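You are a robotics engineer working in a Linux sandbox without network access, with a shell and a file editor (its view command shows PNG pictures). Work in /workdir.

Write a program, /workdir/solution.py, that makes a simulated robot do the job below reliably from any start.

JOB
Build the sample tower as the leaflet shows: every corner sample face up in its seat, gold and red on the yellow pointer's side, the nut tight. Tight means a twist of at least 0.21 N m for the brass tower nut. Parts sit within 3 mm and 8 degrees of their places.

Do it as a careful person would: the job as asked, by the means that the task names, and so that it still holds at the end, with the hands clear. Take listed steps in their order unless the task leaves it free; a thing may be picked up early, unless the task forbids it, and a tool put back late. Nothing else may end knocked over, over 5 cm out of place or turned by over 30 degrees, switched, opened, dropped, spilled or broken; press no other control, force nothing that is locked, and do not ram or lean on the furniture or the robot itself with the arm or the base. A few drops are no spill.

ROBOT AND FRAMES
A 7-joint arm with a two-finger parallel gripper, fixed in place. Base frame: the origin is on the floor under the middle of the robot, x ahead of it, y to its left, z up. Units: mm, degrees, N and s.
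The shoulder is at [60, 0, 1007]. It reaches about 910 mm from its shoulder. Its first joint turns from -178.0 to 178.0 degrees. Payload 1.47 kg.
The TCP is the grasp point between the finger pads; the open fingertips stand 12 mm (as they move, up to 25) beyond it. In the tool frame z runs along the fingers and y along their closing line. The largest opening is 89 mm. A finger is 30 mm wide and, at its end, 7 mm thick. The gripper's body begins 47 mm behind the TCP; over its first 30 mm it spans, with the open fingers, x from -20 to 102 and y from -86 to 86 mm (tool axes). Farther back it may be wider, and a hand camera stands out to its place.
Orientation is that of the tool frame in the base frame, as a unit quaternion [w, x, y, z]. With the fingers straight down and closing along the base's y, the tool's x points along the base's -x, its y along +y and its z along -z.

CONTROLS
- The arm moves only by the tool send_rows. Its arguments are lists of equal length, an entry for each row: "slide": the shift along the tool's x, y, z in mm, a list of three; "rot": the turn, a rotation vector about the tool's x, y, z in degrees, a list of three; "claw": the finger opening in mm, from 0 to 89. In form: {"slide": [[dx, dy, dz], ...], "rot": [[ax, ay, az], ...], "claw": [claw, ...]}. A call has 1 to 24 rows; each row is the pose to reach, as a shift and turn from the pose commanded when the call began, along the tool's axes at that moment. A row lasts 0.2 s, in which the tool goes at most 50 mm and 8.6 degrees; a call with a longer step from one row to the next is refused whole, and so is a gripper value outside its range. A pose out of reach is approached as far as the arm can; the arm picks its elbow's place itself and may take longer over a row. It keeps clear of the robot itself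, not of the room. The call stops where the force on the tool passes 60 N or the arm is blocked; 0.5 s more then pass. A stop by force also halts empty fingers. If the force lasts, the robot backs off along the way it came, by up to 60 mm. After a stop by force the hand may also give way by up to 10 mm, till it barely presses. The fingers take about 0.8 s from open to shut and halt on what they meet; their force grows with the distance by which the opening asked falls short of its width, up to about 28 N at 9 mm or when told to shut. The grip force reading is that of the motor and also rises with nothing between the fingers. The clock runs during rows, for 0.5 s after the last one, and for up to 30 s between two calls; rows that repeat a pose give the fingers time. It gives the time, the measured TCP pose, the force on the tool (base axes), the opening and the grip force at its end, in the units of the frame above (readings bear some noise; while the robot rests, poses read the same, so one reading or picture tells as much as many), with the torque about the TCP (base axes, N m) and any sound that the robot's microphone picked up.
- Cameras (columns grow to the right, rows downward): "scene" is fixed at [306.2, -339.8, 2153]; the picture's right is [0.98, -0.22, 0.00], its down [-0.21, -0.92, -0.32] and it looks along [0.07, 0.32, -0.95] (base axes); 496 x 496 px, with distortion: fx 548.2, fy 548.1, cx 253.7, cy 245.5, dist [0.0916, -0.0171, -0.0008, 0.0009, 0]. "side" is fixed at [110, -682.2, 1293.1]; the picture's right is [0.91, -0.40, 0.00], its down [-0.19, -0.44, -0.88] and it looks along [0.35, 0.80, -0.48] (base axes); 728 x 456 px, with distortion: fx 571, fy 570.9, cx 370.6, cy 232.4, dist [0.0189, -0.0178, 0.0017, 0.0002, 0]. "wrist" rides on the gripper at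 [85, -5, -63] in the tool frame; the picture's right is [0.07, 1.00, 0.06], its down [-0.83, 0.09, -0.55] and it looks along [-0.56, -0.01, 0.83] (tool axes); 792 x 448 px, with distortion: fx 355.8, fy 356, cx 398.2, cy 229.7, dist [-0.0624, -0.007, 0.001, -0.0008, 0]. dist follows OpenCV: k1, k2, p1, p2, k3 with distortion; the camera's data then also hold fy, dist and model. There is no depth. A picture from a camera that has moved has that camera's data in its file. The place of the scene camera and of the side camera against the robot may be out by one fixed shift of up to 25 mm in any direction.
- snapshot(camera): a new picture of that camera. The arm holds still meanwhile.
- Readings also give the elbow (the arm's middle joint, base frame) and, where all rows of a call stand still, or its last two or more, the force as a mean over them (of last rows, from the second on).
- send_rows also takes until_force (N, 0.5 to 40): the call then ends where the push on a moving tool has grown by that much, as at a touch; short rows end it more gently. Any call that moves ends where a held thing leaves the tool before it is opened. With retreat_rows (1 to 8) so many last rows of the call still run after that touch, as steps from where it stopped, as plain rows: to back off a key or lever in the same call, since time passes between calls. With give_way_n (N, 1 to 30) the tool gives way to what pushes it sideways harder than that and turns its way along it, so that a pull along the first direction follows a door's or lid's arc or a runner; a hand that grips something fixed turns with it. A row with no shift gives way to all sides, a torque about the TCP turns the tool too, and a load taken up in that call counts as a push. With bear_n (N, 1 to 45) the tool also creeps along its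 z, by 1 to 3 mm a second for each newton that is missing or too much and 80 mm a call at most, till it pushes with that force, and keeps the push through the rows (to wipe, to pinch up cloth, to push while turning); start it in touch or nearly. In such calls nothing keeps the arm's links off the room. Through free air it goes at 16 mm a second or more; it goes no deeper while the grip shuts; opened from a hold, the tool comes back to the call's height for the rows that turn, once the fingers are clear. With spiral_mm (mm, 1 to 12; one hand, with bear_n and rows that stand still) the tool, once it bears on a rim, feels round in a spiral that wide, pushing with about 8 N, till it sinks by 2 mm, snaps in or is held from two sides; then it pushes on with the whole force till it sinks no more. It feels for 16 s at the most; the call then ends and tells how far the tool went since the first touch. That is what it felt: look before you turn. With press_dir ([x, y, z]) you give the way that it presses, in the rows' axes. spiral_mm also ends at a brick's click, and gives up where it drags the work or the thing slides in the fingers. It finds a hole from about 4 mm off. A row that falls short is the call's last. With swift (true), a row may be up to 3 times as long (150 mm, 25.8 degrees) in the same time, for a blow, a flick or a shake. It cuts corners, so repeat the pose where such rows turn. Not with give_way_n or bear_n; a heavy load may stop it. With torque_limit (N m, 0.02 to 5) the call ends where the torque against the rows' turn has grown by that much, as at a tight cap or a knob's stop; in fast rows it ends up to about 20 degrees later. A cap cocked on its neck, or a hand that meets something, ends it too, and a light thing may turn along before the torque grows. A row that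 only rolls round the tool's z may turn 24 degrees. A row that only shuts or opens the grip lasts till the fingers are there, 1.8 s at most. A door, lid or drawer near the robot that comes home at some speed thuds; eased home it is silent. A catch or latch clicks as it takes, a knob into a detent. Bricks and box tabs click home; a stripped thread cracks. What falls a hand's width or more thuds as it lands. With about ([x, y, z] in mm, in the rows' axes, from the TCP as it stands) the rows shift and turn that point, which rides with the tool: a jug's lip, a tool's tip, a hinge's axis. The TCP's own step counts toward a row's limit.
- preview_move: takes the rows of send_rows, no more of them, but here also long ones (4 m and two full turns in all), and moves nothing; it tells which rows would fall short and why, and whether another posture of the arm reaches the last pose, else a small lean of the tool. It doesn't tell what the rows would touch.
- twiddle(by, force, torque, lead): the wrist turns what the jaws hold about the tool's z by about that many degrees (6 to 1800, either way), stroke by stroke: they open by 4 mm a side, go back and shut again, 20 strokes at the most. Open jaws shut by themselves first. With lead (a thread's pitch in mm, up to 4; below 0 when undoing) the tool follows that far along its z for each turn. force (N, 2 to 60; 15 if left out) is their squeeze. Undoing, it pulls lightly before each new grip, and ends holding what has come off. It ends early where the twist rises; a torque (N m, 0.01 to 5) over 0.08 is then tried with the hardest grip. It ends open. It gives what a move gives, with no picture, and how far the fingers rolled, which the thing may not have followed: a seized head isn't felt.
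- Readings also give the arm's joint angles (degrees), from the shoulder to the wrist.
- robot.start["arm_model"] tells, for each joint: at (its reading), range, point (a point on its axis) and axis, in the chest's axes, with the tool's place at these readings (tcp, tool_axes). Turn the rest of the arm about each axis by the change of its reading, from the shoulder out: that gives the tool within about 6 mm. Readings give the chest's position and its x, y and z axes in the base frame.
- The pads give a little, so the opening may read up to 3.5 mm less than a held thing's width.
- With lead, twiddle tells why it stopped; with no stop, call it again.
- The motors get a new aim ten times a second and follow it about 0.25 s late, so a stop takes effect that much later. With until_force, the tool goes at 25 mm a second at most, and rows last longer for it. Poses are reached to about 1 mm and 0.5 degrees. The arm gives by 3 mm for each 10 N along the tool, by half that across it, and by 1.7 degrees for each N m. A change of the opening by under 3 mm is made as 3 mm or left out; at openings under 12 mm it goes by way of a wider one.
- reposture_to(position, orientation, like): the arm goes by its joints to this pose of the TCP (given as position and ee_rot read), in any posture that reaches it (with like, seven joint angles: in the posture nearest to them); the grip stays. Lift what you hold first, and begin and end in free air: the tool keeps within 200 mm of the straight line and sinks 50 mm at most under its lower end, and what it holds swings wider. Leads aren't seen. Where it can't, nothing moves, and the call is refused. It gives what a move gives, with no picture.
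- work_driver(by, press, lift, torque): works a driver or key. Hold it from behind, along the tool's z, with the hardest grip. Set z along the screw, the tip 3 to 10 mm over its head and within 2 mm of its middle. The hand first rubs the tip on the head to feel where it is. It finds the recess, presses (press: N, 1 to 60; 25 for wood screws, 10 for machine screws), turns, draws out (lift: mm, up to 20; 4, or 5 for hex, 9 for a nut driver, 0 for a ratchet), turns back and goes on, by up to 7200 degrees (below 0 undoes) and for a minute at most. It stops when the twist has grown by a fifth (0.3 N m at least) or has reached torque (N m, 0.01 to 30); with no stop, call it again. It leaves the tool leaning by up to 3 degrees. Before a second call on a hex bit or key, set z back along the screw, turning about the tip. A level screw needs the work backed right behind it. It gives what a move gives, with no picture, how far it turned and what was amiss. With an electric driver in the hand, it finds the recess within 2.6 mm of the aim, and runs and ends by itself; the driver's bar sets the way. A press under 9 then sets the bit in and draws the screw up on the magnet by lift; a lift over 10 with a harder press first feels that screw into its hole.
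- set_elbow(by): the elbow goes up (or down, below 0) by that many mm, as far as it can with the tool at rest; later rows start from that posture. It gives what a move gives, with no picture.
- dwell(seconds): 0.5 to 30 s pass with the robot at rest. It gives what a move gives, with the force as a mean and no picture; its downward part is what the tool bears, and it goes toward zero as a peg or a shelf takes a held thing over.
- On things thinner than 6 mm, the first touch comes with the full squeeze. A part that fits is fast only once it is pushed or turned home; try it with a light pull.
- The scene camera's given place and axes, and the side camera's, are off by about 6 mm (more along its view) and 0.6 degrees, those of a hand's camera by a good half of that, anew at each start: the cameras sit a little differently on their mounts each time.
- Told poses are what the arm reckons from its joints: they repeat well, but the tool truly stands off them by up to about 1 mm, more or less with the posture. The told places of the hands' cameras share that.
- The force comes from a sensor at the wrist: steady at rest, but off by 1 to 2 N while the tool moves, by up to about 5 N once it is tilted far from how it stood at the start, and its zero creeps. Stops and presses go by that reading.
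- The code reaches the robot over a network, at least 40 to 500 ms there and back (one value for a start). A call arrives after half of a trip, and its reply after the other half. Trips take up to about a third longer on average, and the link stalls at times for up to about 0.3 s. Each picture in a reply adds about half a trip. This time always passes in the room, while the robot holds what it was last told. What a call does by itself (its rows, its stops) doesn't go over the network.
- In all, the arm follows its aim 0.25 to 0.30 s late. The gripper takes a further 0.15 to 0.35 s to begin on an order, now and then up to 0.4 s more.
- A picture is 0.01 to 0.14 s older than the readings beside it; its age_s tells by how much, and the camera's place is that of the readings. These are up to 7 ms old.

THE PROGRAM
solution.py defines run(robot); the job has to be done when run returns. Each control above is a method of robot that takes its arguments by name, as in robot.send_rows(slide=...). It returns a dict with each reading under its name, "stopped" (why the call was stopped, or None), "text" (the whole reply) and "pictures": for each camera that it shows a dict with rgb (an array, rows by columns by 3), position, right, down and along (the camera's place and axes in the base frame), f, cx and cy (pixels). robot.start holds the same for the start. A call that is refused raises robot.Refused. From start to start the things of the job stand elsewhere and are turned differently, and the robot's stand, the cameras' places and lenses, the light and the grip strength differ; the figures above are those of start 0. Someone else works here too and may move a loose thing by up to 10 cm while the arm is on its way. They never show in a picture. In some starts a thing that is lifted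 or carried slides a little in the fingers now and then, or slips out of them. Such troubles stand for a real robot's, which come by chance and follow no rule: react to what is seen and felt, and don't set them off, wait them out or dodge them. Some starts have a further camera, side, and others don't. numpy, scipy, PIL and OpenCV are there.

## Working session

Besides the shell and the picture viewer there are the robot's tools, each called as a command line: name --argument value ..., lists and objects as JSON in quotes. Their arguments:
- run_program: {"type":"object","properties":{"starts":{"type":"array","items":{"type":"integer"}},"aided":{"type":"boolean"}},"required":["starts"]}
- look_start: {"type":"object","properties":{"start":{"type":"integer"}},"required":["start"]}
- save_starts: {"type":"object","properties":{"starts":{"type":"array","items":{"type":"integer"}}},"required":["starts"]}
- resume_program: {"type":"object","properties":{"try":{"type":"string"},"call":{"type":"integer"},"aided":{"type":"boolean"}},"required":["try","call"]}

Start 0 reads:
t: 0.0
position: [162.9, 343.0, 1081.4]
ee_rot: [-0.001, -0.002, 1.0, 0.0]
ft_force: [0.0, 0.0, 0.0]
torque: [0.0, 0.0, 0.0]
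gripper_width: 88.8
grasp_force: 0.0
joint angles: [72.6, -23.3, 0.5, 120.9, 0.3, 82.4, -107.1]
elbow: [39.0, -64.0, 1297.0]
chest position: [0.1, 0.0, 1006.9]
chest axes: [[1.0, 0.0001, 0.0], [-0.0001, 1.0, 0.0], [0.0, 0.0, 1.0]]
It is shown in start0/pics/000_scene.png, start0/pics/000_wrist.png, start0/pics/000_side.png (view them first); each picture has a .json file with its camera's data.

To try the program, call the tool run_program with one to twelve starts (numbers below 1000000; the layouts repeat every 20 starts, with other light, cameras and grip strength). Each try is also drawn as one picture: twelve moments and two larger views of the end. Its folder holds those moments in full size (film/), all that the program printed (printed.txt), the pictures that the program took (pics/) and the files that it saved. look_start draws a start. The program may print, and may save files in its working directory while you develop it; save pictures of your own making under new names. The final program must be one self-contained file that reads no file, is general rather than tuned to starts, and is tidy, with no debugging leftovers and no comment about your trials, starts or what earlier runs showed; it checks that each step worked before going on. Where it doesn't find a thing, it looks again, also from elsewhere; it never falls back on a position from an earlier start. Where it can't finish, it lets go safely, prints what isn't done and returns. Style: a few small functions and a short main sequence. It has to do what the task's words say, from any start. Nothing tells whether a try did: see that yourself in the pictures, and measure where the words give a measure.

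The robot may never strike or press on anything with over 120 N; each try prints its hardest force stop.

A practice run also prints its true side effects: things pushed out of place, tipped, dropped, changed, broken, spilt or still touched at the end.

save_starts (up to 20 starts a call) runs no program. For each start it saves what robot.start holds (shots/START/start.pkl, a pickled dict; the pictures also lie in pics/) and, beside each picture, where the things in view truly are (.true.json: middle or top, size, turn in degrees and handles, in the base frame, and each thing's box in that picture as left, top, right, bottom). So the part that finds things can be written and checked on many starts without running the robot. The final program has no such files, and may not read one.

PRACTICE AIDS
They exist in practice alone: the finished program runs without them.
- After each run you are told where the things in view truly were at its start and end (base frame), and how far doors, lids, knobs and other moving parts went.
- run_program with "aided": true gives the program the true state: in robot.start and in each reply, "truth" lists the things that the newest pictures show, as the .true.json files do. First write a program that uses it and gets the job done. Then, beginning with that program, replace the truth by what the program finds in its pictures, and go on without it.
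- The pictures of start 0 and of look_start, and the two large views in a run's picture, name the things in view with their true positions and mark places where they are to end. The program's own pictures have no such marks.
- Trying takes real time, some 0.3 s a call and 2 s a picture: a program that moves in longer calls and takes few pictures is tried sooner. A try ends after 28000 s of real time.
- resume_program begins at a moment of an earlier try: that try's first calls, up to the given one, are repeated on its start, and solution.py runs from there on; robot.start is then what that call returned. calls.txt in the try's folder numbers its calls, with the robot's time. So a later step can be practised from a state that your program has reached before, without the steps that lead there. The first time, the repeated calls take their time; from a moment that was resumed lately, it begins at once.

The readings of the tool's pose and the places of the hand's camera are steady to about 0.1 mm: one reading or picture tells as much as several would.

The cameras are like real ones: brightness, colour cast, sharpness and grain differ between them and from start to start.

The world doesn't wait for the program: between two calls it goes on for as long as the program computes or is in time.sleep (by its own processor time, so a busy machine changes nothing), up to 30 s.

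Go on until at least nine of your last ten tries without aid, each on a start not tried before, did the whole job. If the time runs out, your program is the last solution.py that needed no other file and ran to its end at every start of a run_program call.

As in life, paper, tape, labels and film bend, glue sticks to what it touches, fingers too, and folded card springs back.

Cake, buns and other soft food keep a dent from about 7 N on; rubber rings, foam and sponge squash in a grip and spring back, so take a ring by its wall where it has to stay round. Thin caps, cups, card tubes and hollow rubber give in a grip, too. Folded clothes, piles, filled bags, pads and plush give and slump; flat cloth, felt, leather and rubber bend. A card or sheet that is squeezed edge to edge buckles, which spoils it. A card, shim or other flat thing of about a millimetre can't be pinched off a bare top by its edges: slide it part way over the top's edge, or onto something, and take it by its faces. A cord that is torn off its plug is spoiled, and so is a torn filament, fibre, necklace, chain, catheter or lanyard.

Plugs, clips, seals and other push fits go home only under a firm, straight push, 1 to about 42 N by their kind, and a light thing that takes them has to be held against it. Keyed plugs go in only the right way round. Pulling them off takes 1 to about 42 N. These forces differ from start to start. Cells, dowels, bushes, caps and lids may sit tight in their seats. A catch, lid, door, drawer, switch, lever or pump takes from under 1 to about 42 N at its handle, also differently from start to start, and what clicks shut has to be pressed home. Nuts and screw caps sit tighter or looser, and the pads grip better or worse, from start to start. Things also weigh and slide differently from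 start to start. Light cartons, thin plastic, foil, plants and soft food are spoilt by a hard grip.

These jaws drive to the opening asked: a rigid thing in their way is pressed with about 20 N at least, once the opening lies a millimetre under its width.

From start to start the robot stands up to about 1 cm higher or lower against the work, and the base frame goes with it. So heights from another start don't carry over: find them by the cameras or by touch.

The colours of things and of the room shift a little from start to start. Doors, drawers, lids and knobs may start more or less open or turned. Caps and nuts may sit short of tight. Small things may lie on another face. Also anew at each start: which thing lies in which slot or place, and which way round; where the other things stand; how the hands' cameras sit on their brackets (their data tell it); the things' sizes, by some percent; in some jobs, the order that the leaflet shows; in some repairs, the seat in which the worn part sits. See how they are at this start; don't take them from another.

```bash
cd /workdir; ls -laR . | head -50; cat start0/pics/*.json; nproc; python3 -c "import cv2, scipy, numpy; print(cv2.__version__, scipy.__version__, numpy.__version__)"
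```

```text
.:
total 16
drwxr-xr-x  4 agent agent 4096 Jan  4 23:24 .
drwxr-xr-x 22 root  root  4096 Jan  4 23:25 ..
drwxr-xr-x  2 agent agent 4096 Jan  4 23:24 pics
drwxr-xr-x  3 agent agent 4096 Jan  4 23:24 start0

./pics:
total 8
drwxr-xr-x 2 agent agent 4096 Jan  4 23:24 .
drwxr-xr-x 4 agent agent 4096 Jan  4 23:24 ..

./start0:
total 12
drwxr-xr-x 3 agent agent 4096 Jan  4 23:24 .
drwxr-xr-x 4 agent agent 4096 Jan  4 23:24 ..
drwxr-xr-x 2 agent agent 4096 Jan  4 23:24 pics

./start0/pics:
total 1276
drwxr-xr-x 2 agent agent   4096 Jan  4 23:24 .
drwxr-xr-x 3 agent agent   4096 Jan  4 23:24 ..
-rw-r--r-- 1 agent agent    276 Jan  1  1970 000_scene.json
-rw-r--r-- 1 agent agent 360195 Jan  1  1970 000_scene.png
-rw-r--r-- 1 agent agent    274 Jan  1  1970 000_side.json
-rw-r--r-- 1 agent agent 465879 Jan  1  1970 000_side.png
-rw-r--r-- 1 agent agent    274 Jan  1  1970 000_wrist.json
-rw-r--r-- 1 agent agent 458317 Jan  1  1970 000_wrist.png
{"position": [306.2, -339.8, 2153.0], "right": [0.9752, -0.2212, 0.0], "down": [-0.2092, -0.9224, -0.3246], "along": [0.0718, 0.3166, -0.9458], "f": 548.2, "cx": 253.7, "cy": 245.5, "fy": 548.1, "dist": [0.0916, -0.0171, -0.0008, 0.0009, 0], "model": "radial", "age_s": 0.107}{"position": [110.0, -682.2, 1293.1], "right": [0.9149, -0.4038, 0.0], "down": [-0.1947, -0.441, -0.8761], "along": [0.3538, 0.8015, -0.4821], "f": 571.0, "cx": 370.6, "cy": 232.4, "fy": 570.9, "dist": [0.0189, -0.0178, 0.0017, 0.0002, 0], "model": "radial", "age_s": 0.116}{"position": [76.9, 338.0, 1143.6], "right": [-0.0736, 0.9957, -0.0566], "down": [0.8293, 0.0928, 0.551], "along": [0.5538, -0.0064, -0.8326], "f": 355.8, "cx": 398.2, "cy": 229.7, "fy": 356.0, "dist": [-0.0624, -0.007, 0.001, -0.0008, 0], "model": "radial", "age_s": 0.108}2
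4.12.0 1.16.1 2.3.5
```

View /workdir/start0/pics/000_scene.png

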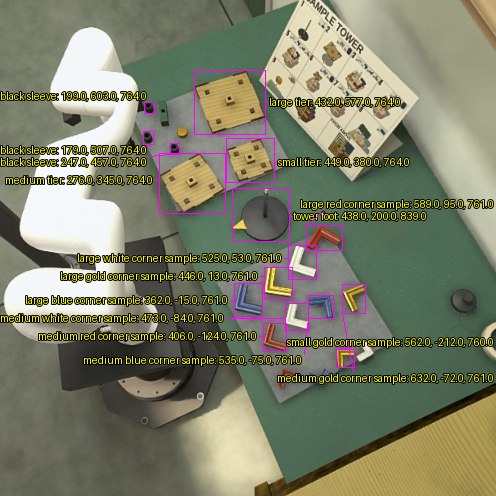

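View /workdir/start0/pics/000_wrist.png

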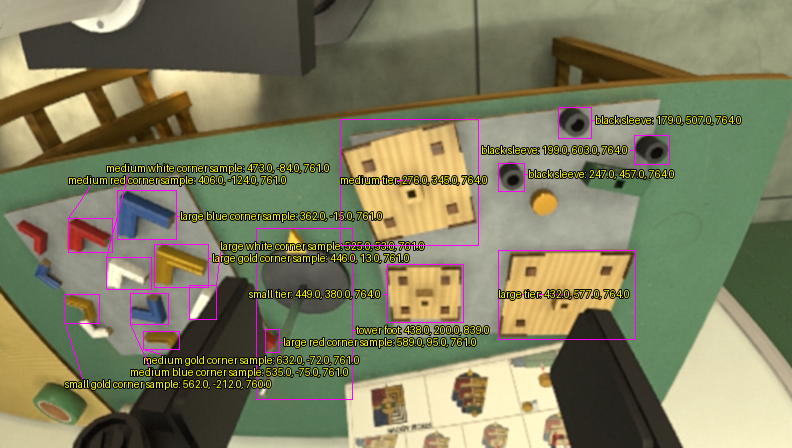

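View /workdir/start0/pics/000_side.png

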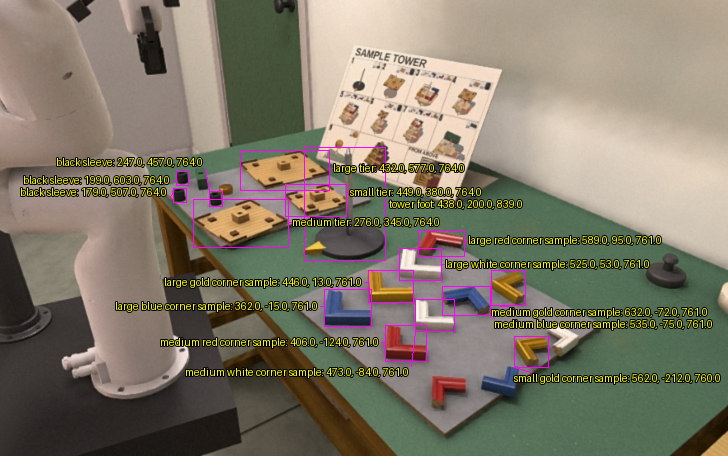

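save_starts --starts '[0,1,2,3,4,5,6,7,8,9,10,11,12,13,14,15,16,17,18,19]'

```text
shots/0: start.pkl, pics/000_scene.true.json, pics/000_wrist.true.json, pics/000_side.true.json
shots/1: start.pkl, pics/000_scene.true.json, pics/000_wrist.true.json, pics/000_side.true.json
shots/2: start.pkl, pics/000_scene.true.json, pics/000_wrist.true.json, pics/000_side.true.json
shots/3: start.pkl, pics/000_scene.true.json, pics/000_wrist.true.json, pics/000_side.true.json
shots/4: start.pkl, pics/000_scene.true.json, pics/000_wrist.true.json, pics/000_side.true.json
shots/5: start.pkl, pics/000_scene.true.json, pics/000_wrist.true.json, pics/000_side.true.json
shots/6: start.pkl, pics/000_scene.true.json, pics/000_wrist.true.json, pics/000_side.true.json
shots/7: start.pkl, pics/000_scene.true.json, pics/000_wrist.true.json, pics/000_side.true.json
shots/8: start.pkl, pics/000_scene.true.json, pics/000_wrist.true.json, pics/000_side.true.json
shots/9: start.pkl, pics/000_scene.true.json, pics/000_wrist.true.json, pics/000_side.true.json
shots/10: start.pkl, pics/000_scene.true.json, pics/000_wrist.true.json, pics/000_side.true.json
shots/11: start.pkl, pics/000_scene.true.json, pics/000_wrist.true.json, pics/000_side.true.json
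shots/12: start.pkl, pics/000_scene.true.json, pics/000_wrist.true.json, pics/000_side.true.json
shots/13: start.pkl, pics/000_scene.true.json, pics/000_wrist.true.json, pics/000_side.true.json
shots/14: start.pkl, pics/000_scene.true.json, pics/000_wrist.true.json, pics/000_side.true.json
shots/15: start.pkl, pics/000_scene.true.json, pics/000_wrist.true.json, pics/000_side.true.json
shots/16: start.pkl, pics/000_scene.true.json, pics/000_wrist.true.json, pics/000_side.true.json
shots/17: start.pkl, pics/000_scene.true.json, pics/000_wrist.true.json, pics/000_side.true.json
shots/18: start.pkl, pics/000_scene.true.json, pics/000_wrist.true.json, pics/000_side.true.json
shots/19: start.pkl, pics/000_scene.true.json, pics/000_wrist.true.json, pics/000_side.true.json
```

```bash
cd /workdir; ls -R shots | head -40; cat shots/0/pics/*scene*.true.json
```

```text
shots:
0
1
10
11
12
13
14
15
16
17
18
19
2
3
4
5
6
7
8
9

shots/0:
pics
start.pkl

shots/0/pics:
000_scene.json
000_scene.png
000_scene.true.json
000_side.json
000_side.png
000_side.true.json
000_wrist.json
000_wrist.png
000_wrist.true.json

shots/1:
pics
start.pkl
{"time_s": 0.0, "things": [{"name": "tower foot", "centre": [438.0, 200.0, 839.0], "size": [134.0, 162.0, 190.0], "yaw": -83.0, "tilt": 0, "foot_top_z": [744.0, 934.0], "box": [232, 188, 289, 241]}, {"name": "black sleeve", "centre": [199.0, 603.0, 764.0], "size": [25.0, 25.0, 23.0], "yaw": -172.0, "tilt": 0, "foot_top_z": [753.0, 775.0], "box": [144, 102, 154, 113]}, {"name": "large tier", "centre": [432.0, 577.0, 764.0], "size": [163.0, 163.0, 23.0], "yaw": -173.0, "tilt": 0, "foot_top_z": [753.0, 775.0], "box": [194, 70, 265, 134]}, {"name": "large gold corner sample", "centre": [446.0, 13.0, 761.0], "size": [69.0, 69.0, 17.0], "yaw": -21.0, "tilt":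 0, "foot_top_z": [753.0, 770.0], "box": [264, 267, 292, 298]}, {"name": "large red corner sample", "centre": [589.0, 95.0, 761.0], "size": [69.0, 69.0, 17.0], "yaw": -135.0, "tilt": 0, "foot_top_z": [753.0, 770.0], "box": [306, 225, 342, 250]}, {"name": "large blue corner sample", "centre": [362.0, -15.0, 761.0], "size": [69.0, 69.0, 17.0], "yaw": -25.0, "tilt": 0, "foot_top_z": [753.0, 770.0], "box": [234, 283, 262, 316]}, {"name": "large white corner sample", "centre": [525.0, 53.0, 761.0], "size": [69.0, 69.0, 17.0], "yaw": -31.0, "tilt": 0, "foot_top_z": [753.0, 770.0], "box": [288, 245, 316, 279]}, {"name": "black sleeve", "centre": [179.0, 507.0, 764.0], "size": [25.0, 25.0, 23.0], "yaw": 48.0, "tilt": 0, "foot_top_z": [753.0, 775.0], "box": [143, 131, 153, 144]}, {"name": "medium tier", "centre": [276.0, 345.0, 764.0], "size": [133.0, 133.0, 23.0], "yaw": -160.0, "tilt": 0, "foot_top_z": [753.0, 775.0], "box": [159, 153, 225, 213]}, {"name": "medium gold corner sample", "centre": [632.0, -72.0, 761.0], "size": [55.0, 55.0, 16.0], "yaw": -80.0, "tilt": 0, "foot_top_z": [753.0, 769.0], "box": [342, 284, 365, 313]}, {"name": "medium red corner sample", "centre": [406.0, -124.0, 761.0], "size": [55.0, 55.0, 16.0], "yaw": -28.0, "tilt": 0, "foot_top_z": [753.0, 769.0], "box": [263, 323, 286, 351]}, {"name": "medium blue corner sample", "centre": [535.0, -75.0, 761.0], "size": [55.0, 55.0, 16.0], "yaw": 174.0, "tilt": 0, "foot_top_z": [753.0, 769.0], "box": [308, 295, 333, 318]}, {"name": "medium white corner sample", "centre": [473.0, -84.0, 761.0], "size": [55.0, 55.0, 16.0], "yaw": -27.0, "tilt": 0, "foot_top_z": [753.0, 769.0], "box": [285, 303, 308, 330]}, {"name": "black sleeve", "centre": [247.0, 457.0, 764.0], "size": [25.0, 25.0, 23.0], "yaw": -169.0, "tilt":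 0, "foot_top_z": [753.0, 775.0], "box": [170, 143, 179, 154]}, {"name": "small tier", "centre": [449.0, 380.0, 764.0], "size": [104.0, 104.0, 23.0], "yaw": 8.0, "tilt": 0, "foot_top_z": [753.0, 775.0], "box": [226, 138, 274, 182]}, {"name": "small gold corner sample", "centre": [562.0, -212.0, 760.0], "size": [42.0, 42.0, 15.0], "yaw": -103.0, "tilt": 0, "foot_top_z": [753.0, 768.0], "box": [336, 349, 354, 367]}]}
```

```bash
cd /workdir; cat > /tmp/a.py <<'E'
import pickle, json, glob
s=pickle.load(open('shots/0/start.pkl','rb'))
for k,v in s.items():
    if k!='pictures': print(k,':',v)
print({k:(v if k!='rgb' else v.shape) for k,v in s['pictures']['wrist'].items()})
for i in range(20):
    T={}
    for f in glob.glob(f'shots/{i}/pics/*.true.json'):
        d=json.load(open(f))
        for t in d['things']: T[(t['name'],tuple(t['centre']))]=t
    s=pickle.load(open(f'shots/{i}/start.pkl','rb'))
    print('==',i,s['position'],s['ee_rot'],s['chest position'] if 'chest position' in s else '',[(k,v['rgb'].shape) for k,v in s['pictures'].items()])
    if i<4:
      for k in sorted(T):
        t=T[k]; print('  ',t['name'],t['centre'],t['size'],t['yaw'],t['tilt'],t['foot_top_z'],{a:b for a,b in t.items() if a not in('name','centre','size','yaw','tilt','foot_top_z','box')})
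E
python3 /tmp/a.py
```

```text
stopped : None
text : t: 0.0
position: [162.9, 343.0, 1081.4]
ee_rot: [-0.001, -0.002, 1.0, 0.0]
ft_force: [0.0, 0.0, 0.0]
torque: [0.0, 0.0, 0.0]
gripper_width: 88.8
grasp_force: 0.0
joint angles: [72.6, -23.3, 0.5, 120.9, 0.3, 82.4, -107.1]
elbow: [39.0, -64.0, 1297.0]
chest position: [0.1, 0.0, 1006.9]
chest axes: [[1.0, 0.0001, 0.0], [-0.0001, 1.0, 0.0], [0.0, 0.0, 1.0]]
t : 0.0
position : [162.9, 343.0, 1081.4]
ee_rot : [-0.001, -0.002, 1.0, 0.0]
ft_force : [0.0, 0.0, 0.0]
torque : [0.0, 0.0, 0.0]
gripper_width : 88.8
grasp_force : 0.0
joint angles : [72.6, -23.3, 0.5, 120.9, 0.3, 82.4, -107.1]
elbow : [39.0, -64.0, 1297.0]
chest position : [0.1, 0.0, 1006.9]
chest axes : [[1.0, 0.0001, 0.0], [-0.0001, 1.0, 0.0], [0.0, 0.0, 1.0]]
arm_model : {'at': [72.6, -23.3, 0.52, 120.95, 0.27, 82.36, -107.11], 'range': [[-175.0, 175.0], [-116.0, 118.0], [-175.0, 175.0], [-3.0, 181.0], [-175.0, 175.0], [-95.0, 178.0], [-175.0, 175.0]], 'point': [[60.0, 0.0, 0.0], [60.0, 0.0, 0.0], [25.3, -110.6, 269.1], [39.3, -64.4, 289.9], [141.0, 270.2, 321.1], [141.0, 270.2, 321.1], [163.1, 342.9, 224.1]], 'axis': [[0.0, 0.0, 1.0], [-0.9543, 0.299, 0.0], [-0.1183, -0.3775, 0.9184], [-0.9567, 0.291, -0.0036], [0.2889, 0.9481, -0.1331], [-0.9565, 0.2916, 0.0011], [-0.0011, 0.0001, -1.0]], 'slides': [False, False, False, False, False, False, False], 'tcp': [162.9, 342.9, 74.3], 'tool_axes': [[-1.0, -0.0028, 0.0011], [-0.0028, 1.0, 0.0001], [-0.0011, 0.0001, -1.0]]}
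{'position': array([  76.9,  338. , 1143.6]), 'right': array([-0.0736,  0.9957, -0.0566]), 'down': array([0.8293, 0.0928, 0.551 ]), 'along': array([ 0.5538, -0.0064, -0.8326]), 'f': 355.8, 'cx': 398.2, 'cy': 229.7, 'fy': 356.0, 'dist': array([-0.0624, -0.007 ,  0.001 , -0.0008,  0.    ]), 'model': 'radial', 'age_s': 0.108, 'rgb': (448, 792, 3)}
== 0 [162.9, 343.0, 1081.4] [-0.001, -0.002, 1.0, 0.0] [0.1, 0.0, 1006.9] [('scene', (496, 496, 3)), ('wrist', (448, 792, 3)), ('side', (456, 728, 3))]
   black sleeve [179.0, 507.0, 764.0] [25.0, 25.0, 23.0] 48.0 0 [753.0, 775.0] {}
   black sleeve [199.0, 603.0, 764.0] [25.0, 25.0, 23.0] -172.0 0 [753.0, 775.0] {}
   black sleeve [247.0, 457.0, 764.0] [25.0, 25.0, 23.0] -169.0 0 [753.0, 775.0] {}
   large blue corner sample [362.0, -15.0, 761.0] [69.0, 69.0, 17.0] -25.0 0 [753.0, 770.0] {}
   large gold corner sample [446.0, 13.0, 761.0] [69.0, 69.0, 17.0] -21.0 0 [753.0, 770.0] {}
   large red corner sample [589.0, 95.0, 761.0] [69.0, 69.0, 17.0] -135.0 0 [753.0, 770.0] {}
   large tier [432.0, 577.0, 764.0] [163.0, 163.0, 23.0] -173.0 0 [753.0, 775.0] {}
   large white corner sample [525.0, 53.0, 761.0] [69.0, 69.0, 17.0] -31.0 0 [753.0, 770.0] {}
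   medium blue corner sample [535.0, -75.0, 761.0] [55.0, 55.0, 16.0] 174.0 0 [753.0, 769.0] {}
   medium gold corner sample [632.0, -72.0, 761.0] [55.0, 55.0, 16.0] -80.0 0 [753.0, 769.0] {}
   medium red corner sample [406.0, -124.0, 761.0] [55.0, 55.0, 16.0] -28.0 0 [753.0, 769.0] {}
   medium tier [276.0, 345.0, 764.0] [133.0, 133.0, 23.0] -160.0 0 [753.0, 775.0] {}
   medium white corner sample [473.0, -84.0, 761.0] [55.0, 55.0, 16.0] -27.0 0 [753.0, 769.0] {}
   small gold corner sample [562.0, -212.0, 760.0] [42.0, 42.0, 15.0] -103.0 0 [753.0, 768.0] {}
   small tier [449.0, 380.0, 764.0] [104.0, 104.0, 23.0] 8.0 0 [753.0, 775.0] {}
   tower foot [438.0, 200.0, 839.0] [134.0, 162.0, 190.0] -83.0 0 [744.0, 934.0] {}
== 1 [384.5, 257.1, 1057.6] [0.0, 0.0, 1.0, -0.001] [-0.3, 0.1, 1006.9] [('scene', (496, 496, 3)), ('wrist', (448, 792, 3)), ('side', (456, 728, 3))]
   black sleeve [198.0, 588.0, 759.0] [26.0, 26.0, 24.0] -118.0 0 [747.0, 771.0] {}
   black sleeve [205.0, 466.0, 759.0] [26.0, 26.0, 24.0] 122.0 0 [747.0, 771.0] {}
   black sleeve [208.0, 524.0, 759.0] [26.0, 26.0, 24.0] 36.0 0 [747.0, 771.0] {}
   large blue corner sample [487.0, 17.0, 757.0] [71.0, 71.0, 18.0] -56.0 0 [748.0, 766.0] {}
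   large gold corner sample [388.0, -37.0, 757.0] [71.0, 71.0, 18.0] 152.0 0 [748.0, 766.0] {}
   large red corner sample [581.0, 34.0, 757.0] [71.0, 71.0, 18.0] 1.0 0 [748.0, 766.0] {}
   large tier [434.0, 528.0, 759.0] [170.0, 170.0, 24.0] 85.0 0 [747.0, 771.0] {}
   large white corner sample [303.0, -8.0, 757.0] [71.0, 71.0, 18.0] 146.0 0 [748.0, 766.0] {}
   medium blue corner sample [501.0, -139.0, 756.0] [58.0, 58.0, 17.0] -51.0 0 [748.0, 765.0] {}
   medium gold corner sample [357.0, -131.0, 756.0] [58.0, 58.0, 17.0] -39.0 0 [748.0, 765.0] {}
   medium red corner sample [557.0, -78.0, 756.0] [58.0, 58.0, 17.0] 8.0 0 [748.0, 765.0] {}
   medium tier [267.0, 357.0, 759.0] [138.0, 138.0, 24.0] 98.0 0 [747.0, 771.0] {}
   medium white corner sample [427.0, -123.0, 756.0] [58.0, 58.0, 17.0] -39.0 0 [748.0, 765.0] {}
   small gold corner sample [451.0, -202.0, 756.0] [44.0, 44.0, 16.0] -71.0 0 [748.0, 764.0] {}
   small tier [434.0, 353.0, 759.0] [108.0, 108.0, 24.0] 155.0 0 [747.0, 771.0] {}
   tower foot [418.0, 158.0, 838.0] [140.0, 169.0, 199.0] -63.0 0 [739.0, 938.0] {}
== 2 [459.6, -56.9, 1024.8] [-0.001, -0.001, 1.0, 0.0] [0.2, -0.2, 1007.2] [('scene', (496, 496, 3)), ('wrist', (448, 792, 3)), ('side', (456, 728, 3))]
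   black sleeve [474.0, 524.0, 769.0] [26.0, 26.0, 24.0] 28.0 0 [757.0, 781.0] {}
   black sleeve [477.0, 682.0, 769.0] [26.0, 26.0, 24.0] 6.0 0 [757.0, 781.0] {}
   black sleeve [577.0, 486.0, 769.0] [26.0, 26.0, 24.0] -50.0 0 [757.0, 781.0] {}
   large blue corner sample [445.0, 4.0, 765.0] [72.0, 72.0, 18.0] 123.0 0 [756.0, 774.0] {}
   large gold corner sample [618.0, 32.0, 765.0] [72.0, 72.0, 18.0] -47.0 0 [756.0, 774.0] {}
   large red corner sample [540.0, 49.0, 765.0] [72.0, 72.0, 18.0] -29.0 0 [756.0, 774.0] {}
   large tier [655.0, 591.0, 769.0] [171.0, 171.0, 24.0] 86.0 0 [757.0, 781.0] {}
   large white corner sample [686.0, 23.0, 765.0] [72.0, 72.0, 18.0] -97.0 0 [756.0, 774.0] {}
   medium blue corner sample [676.0, -113.0, 765.0] [58.0, 58.0, 17.0] 159.0 0 [756.0, 773.0] {}
   medium gold corner sample [617.0, -66.0, 765.0] [58.0, 58.0, 17.0] -77.0 0 [756.0, 773.0] {}
   medium red corner sample [456.0, -95.0, 765.0] [58.0, 58.0, 17.0] 146.0 0 [756.0, 773.0] {}
   medium tier [476.0, 428.0, 769.0] [139.0, 139.0, 24.0] 89.0 0 [757.0, 781.0] {}
   medium white corner sample [525.0, -109.0, 765.0] [58.0, 58.0, 17.0] 121.0 0 [756.0, 773.0] {}
   small gold corner sample [463.0, -212.0, 764.0] [44.0, 44.0, 16.0] 149.0 0 [756.0, 772.0] {}
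   small tier [683.0, 428.0, 769.0] [109.0, 109.0, 24.0] -176.0 0 [757.0, 781.0] {}
   tower foot [545.0, 250.0, 847.0] [141.0, 170.0, 200.0] -178.0 0 [747.0, 947.0] {}
== 3 [457.4, -71.5, 1058.9] [0.0, 0.0, 1.0, 0.0] [-0.1, -0.0, 1007.0] [('scene', (496, 496, 3)), ('wrist', (448, 792, 3)), ('side', (456, 728, 3))]
   black sleeve [434.0, 391.0, 765.0] [24.0, 24.0, 23.0] -81.0 0 [753.0, 776.0] {}
   black sleeve [468.0, 431.0, 765.0] [24.0, 24.0, 23.0] 177.0 0 [753.0, 776.0] {}
   black sleeve [530.0, 496.0, 765.0] [24.0, 24.0, 23.0] 94.0 0 [753.0, 776.0] {}
   large blue corner sample [526.0, -124.0, 762.0] [68.0, 68.0, 17.0] -53.0 0 [754.0, 771.0] {}
   large gold corner sample [456.0, -112.0, 762.0] [68.0, 68.0, 17.0] -54.0 0 [754.0, 771.0] {}
   large red corner sample [640.0, -169.0, 760.0] [68.0, 68.0, 17.0] 28.0 9 [745.0, 775.0] {}
   large tier [707.0, 397.0, 765.0] [161.0, 161.0, 23.0] -43.0 0 [753.0, 776.0] {}
   large white corner sample [348.0, -85.0, 762.0] [68.0, 68.0, 17.0] 109.0 0 [754.0, 771.0] {}
   medium blue corner sample [428.0, -236.0, 762.0] [54.0, 54.0, 16.0] -55.0 0 [754.0, 770.0] {}
   medium gold corner sample [341.0, -229.0, 762.0] [54.0, 54.0, 16.0] -40.0 0 [754.0, 770.0] {}
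   medium red corner sample [470.0, -267.0, 762.0] [54.0, 54.0, 16.0] 129.0 0 [754.0, 770.0] {}
   medium tier [471.0, 270.0, 765.0] [131.0, 131.0, 23.0] 169.0 0 [753.0, 776.0] {}
   medium white corner sample [552.0, -306.0, 762.0] [54.0, 54.0, 16.0] -131.0 0 [754.0, 770.0] {}
   small gold corner sample [260.0, -331.0, 758.0] [41.0, 41.0, 15.0] 78.0 18 [745.0, 772.0] {}
   small tier [609.0, 252.0, 765.0] [102.0, 102.0, 23.0] 78.0 0 [753.0, 776.0] {}
   tower foot [522.0, 67.0, 838.0] [132.0, 160.0, 188.0] 65.0 0 [745.0, 932.0] {}
== 4 [471.6, 18.7, 1022.3] [0.001, -0.001, 1.0, 0.0] [0.0, 0.0, 1006.9] [('scene', (496, 496, 3)), ('wrist', (448, 792, 3)), ('side', (456, 728, 3))]
== 5 [345.1, 349.5, 1007.4] [0.0, 0.0, 1.0, 0.0] [0.0, -0.1, 1007.0] [('scene', (496, 496, 3)), ('wrist', (448, 792, 3)), ('side', (456, 728, 3))]
== 6 [345.3, 301.9, 1006.1] [0.0, 0.0, 1.0, 0.0] [0.1, 0.1, 1007.1] [('scene', (496, 496, 3)), ('wrist', (448, 792, 3)), ('side', (456, 728, 3))]
== 7 [187.5, 304.4, 1021.4] [0.0, 0.0, 1.0, -0.002] [-0.0, -0.1, 1007.1] [('scene', (496, 496, 3)), ('wrist', (448, 792, 3)), ('side', (456, 728, 3))]
== 8 [402.7, -277.3, 997.0] [0.001, -0.001, 1.0, -0.001] [-0.1, -0.1, 1007.0] [('scene', (496, 496, 3)), ('wrist', (448, 792, 3)), ('side', (456, 728, 3))]
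== 9 [406.6, 221.2, 1045.3] [0.0, 0.0, 1.0, 0.0] [0.1, 0.0, 1007.2] [('scene', (496, 496, 3)), ('wrist', (448, 792, 3)), ('side', (456, 728, 3))]
== 10 [377.8, 162.6, 1054.0] [0.0, 0.002, 1.0, 0.0] [0.2, 0.1, 1007.1] [('scene', (496, 496, 3)), ('wrist', (448, 792, 3)), ('side', (456, 728, 3))]
== 11 [439.6, -147.0, 993.3] [0.001, 0.0, 1.0, 0.0] [0.1, -0.1, 1006.9] [('scene', (496, 496, 3)), ('wrist', (448, 792, 3)), ('side', (456, 728, 3))]
== 12 [460.4, 47.4, 987.5] [0.0, 0.001, 1.0, 0.0] [0.1, 0.1, 1007.0] [('scene', (496, 496, 3)), ('wrist', (448, 792, 3)), ('side', (456, 728, 3))]
== 13 [445.4, -127.3, 982.7] [0.0, -0.001, 1.0, 0.0] [0.0, -0.1, 1007.1] [('scene', (496, 496, 3)), ('wrist', (448, 792, 3)), ('side', (456, 728, 3))]
== 14 [459.9, -51.6, 1058.2] [0.001, 0.0, 1.0, 0.0] [0.1, -0.2, 1007.1] [('scene', (496, 496, 3)), ('wrist', (448, 792, 3)), ('side', (456, 728, 3))]
== 15 [398.7, 355.1, 1087.7] [0.0, 0.0, 1.0, 0.0] [0.3, -0.0, 1007.1] [('scene', (496, 496, 3)), ('wrist', (448, 792, 3)), ('side', (456, 728, 3))]
== 16 [293.2, 373.4, 1014.9] [-0.001, 0.002, 1.0, -0.002] [0.0, 0.1, 1007.1] [('scene', (496, 496, 3)), ('wrist', (448, 792, 3)), ('side', (456, 728, 3))]
== 17 [468.5, -256.2, 994.2] [0.0, 0.0, 1.0, 0.0] [-0.2, -0.1, 1006.9] [('scene', (496, 496, 3)), ('wrist', (448, 792, 3)), ('side', (456, 728, 3))]
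== 18 [415.6, 310.9, 1031.2] [0.0, 0.0, 1.0, 0.0] [-0.1, -0.2, 1007.1] [('scene', (496, 496, 3)), ('wrist', (448, 792, 3)), ('side', (456, 728, 3))]
== 19 [285.9, 303.6, 986.2] [0.0, 0.0, 1.0, 0.0] [-0.1, -0.1, 1007.0] [('scene', (496, 496, 3)), ('wrist', (448, 792, 3)), ('side', (456, 728, 3))]
```

```bash
cd /workdir; mkdir -p v; cat > /tmp/b.py <<'E'
import cv2, numpy as np
a=cv2.imread('shots/0/pics/000_side.png')
cv2.imwrite('v/a.png',cv2.resize(a[30:230,300:520],None,fx=5,fy=5,interpolation=cv2.INTER_CUBIC))
ims=[cv2.imread(f'shots/{i}/pics/000_scene.png') for i in range(20)]
ims=[cv2.resize(i,(496,496)) for i in ims]
cv2.imwrite('v/b.png',np.vstack([np.hstack(ims[r*4:r*4+4]) for r in range(3)]))
cv2.imwrite('v/c.png',np.vstack([np.hstack(ims[r*4:r*4+4]) for r in range(3,5)]))
E
python3 /tmp/b.py
```

```text
(no output)
```

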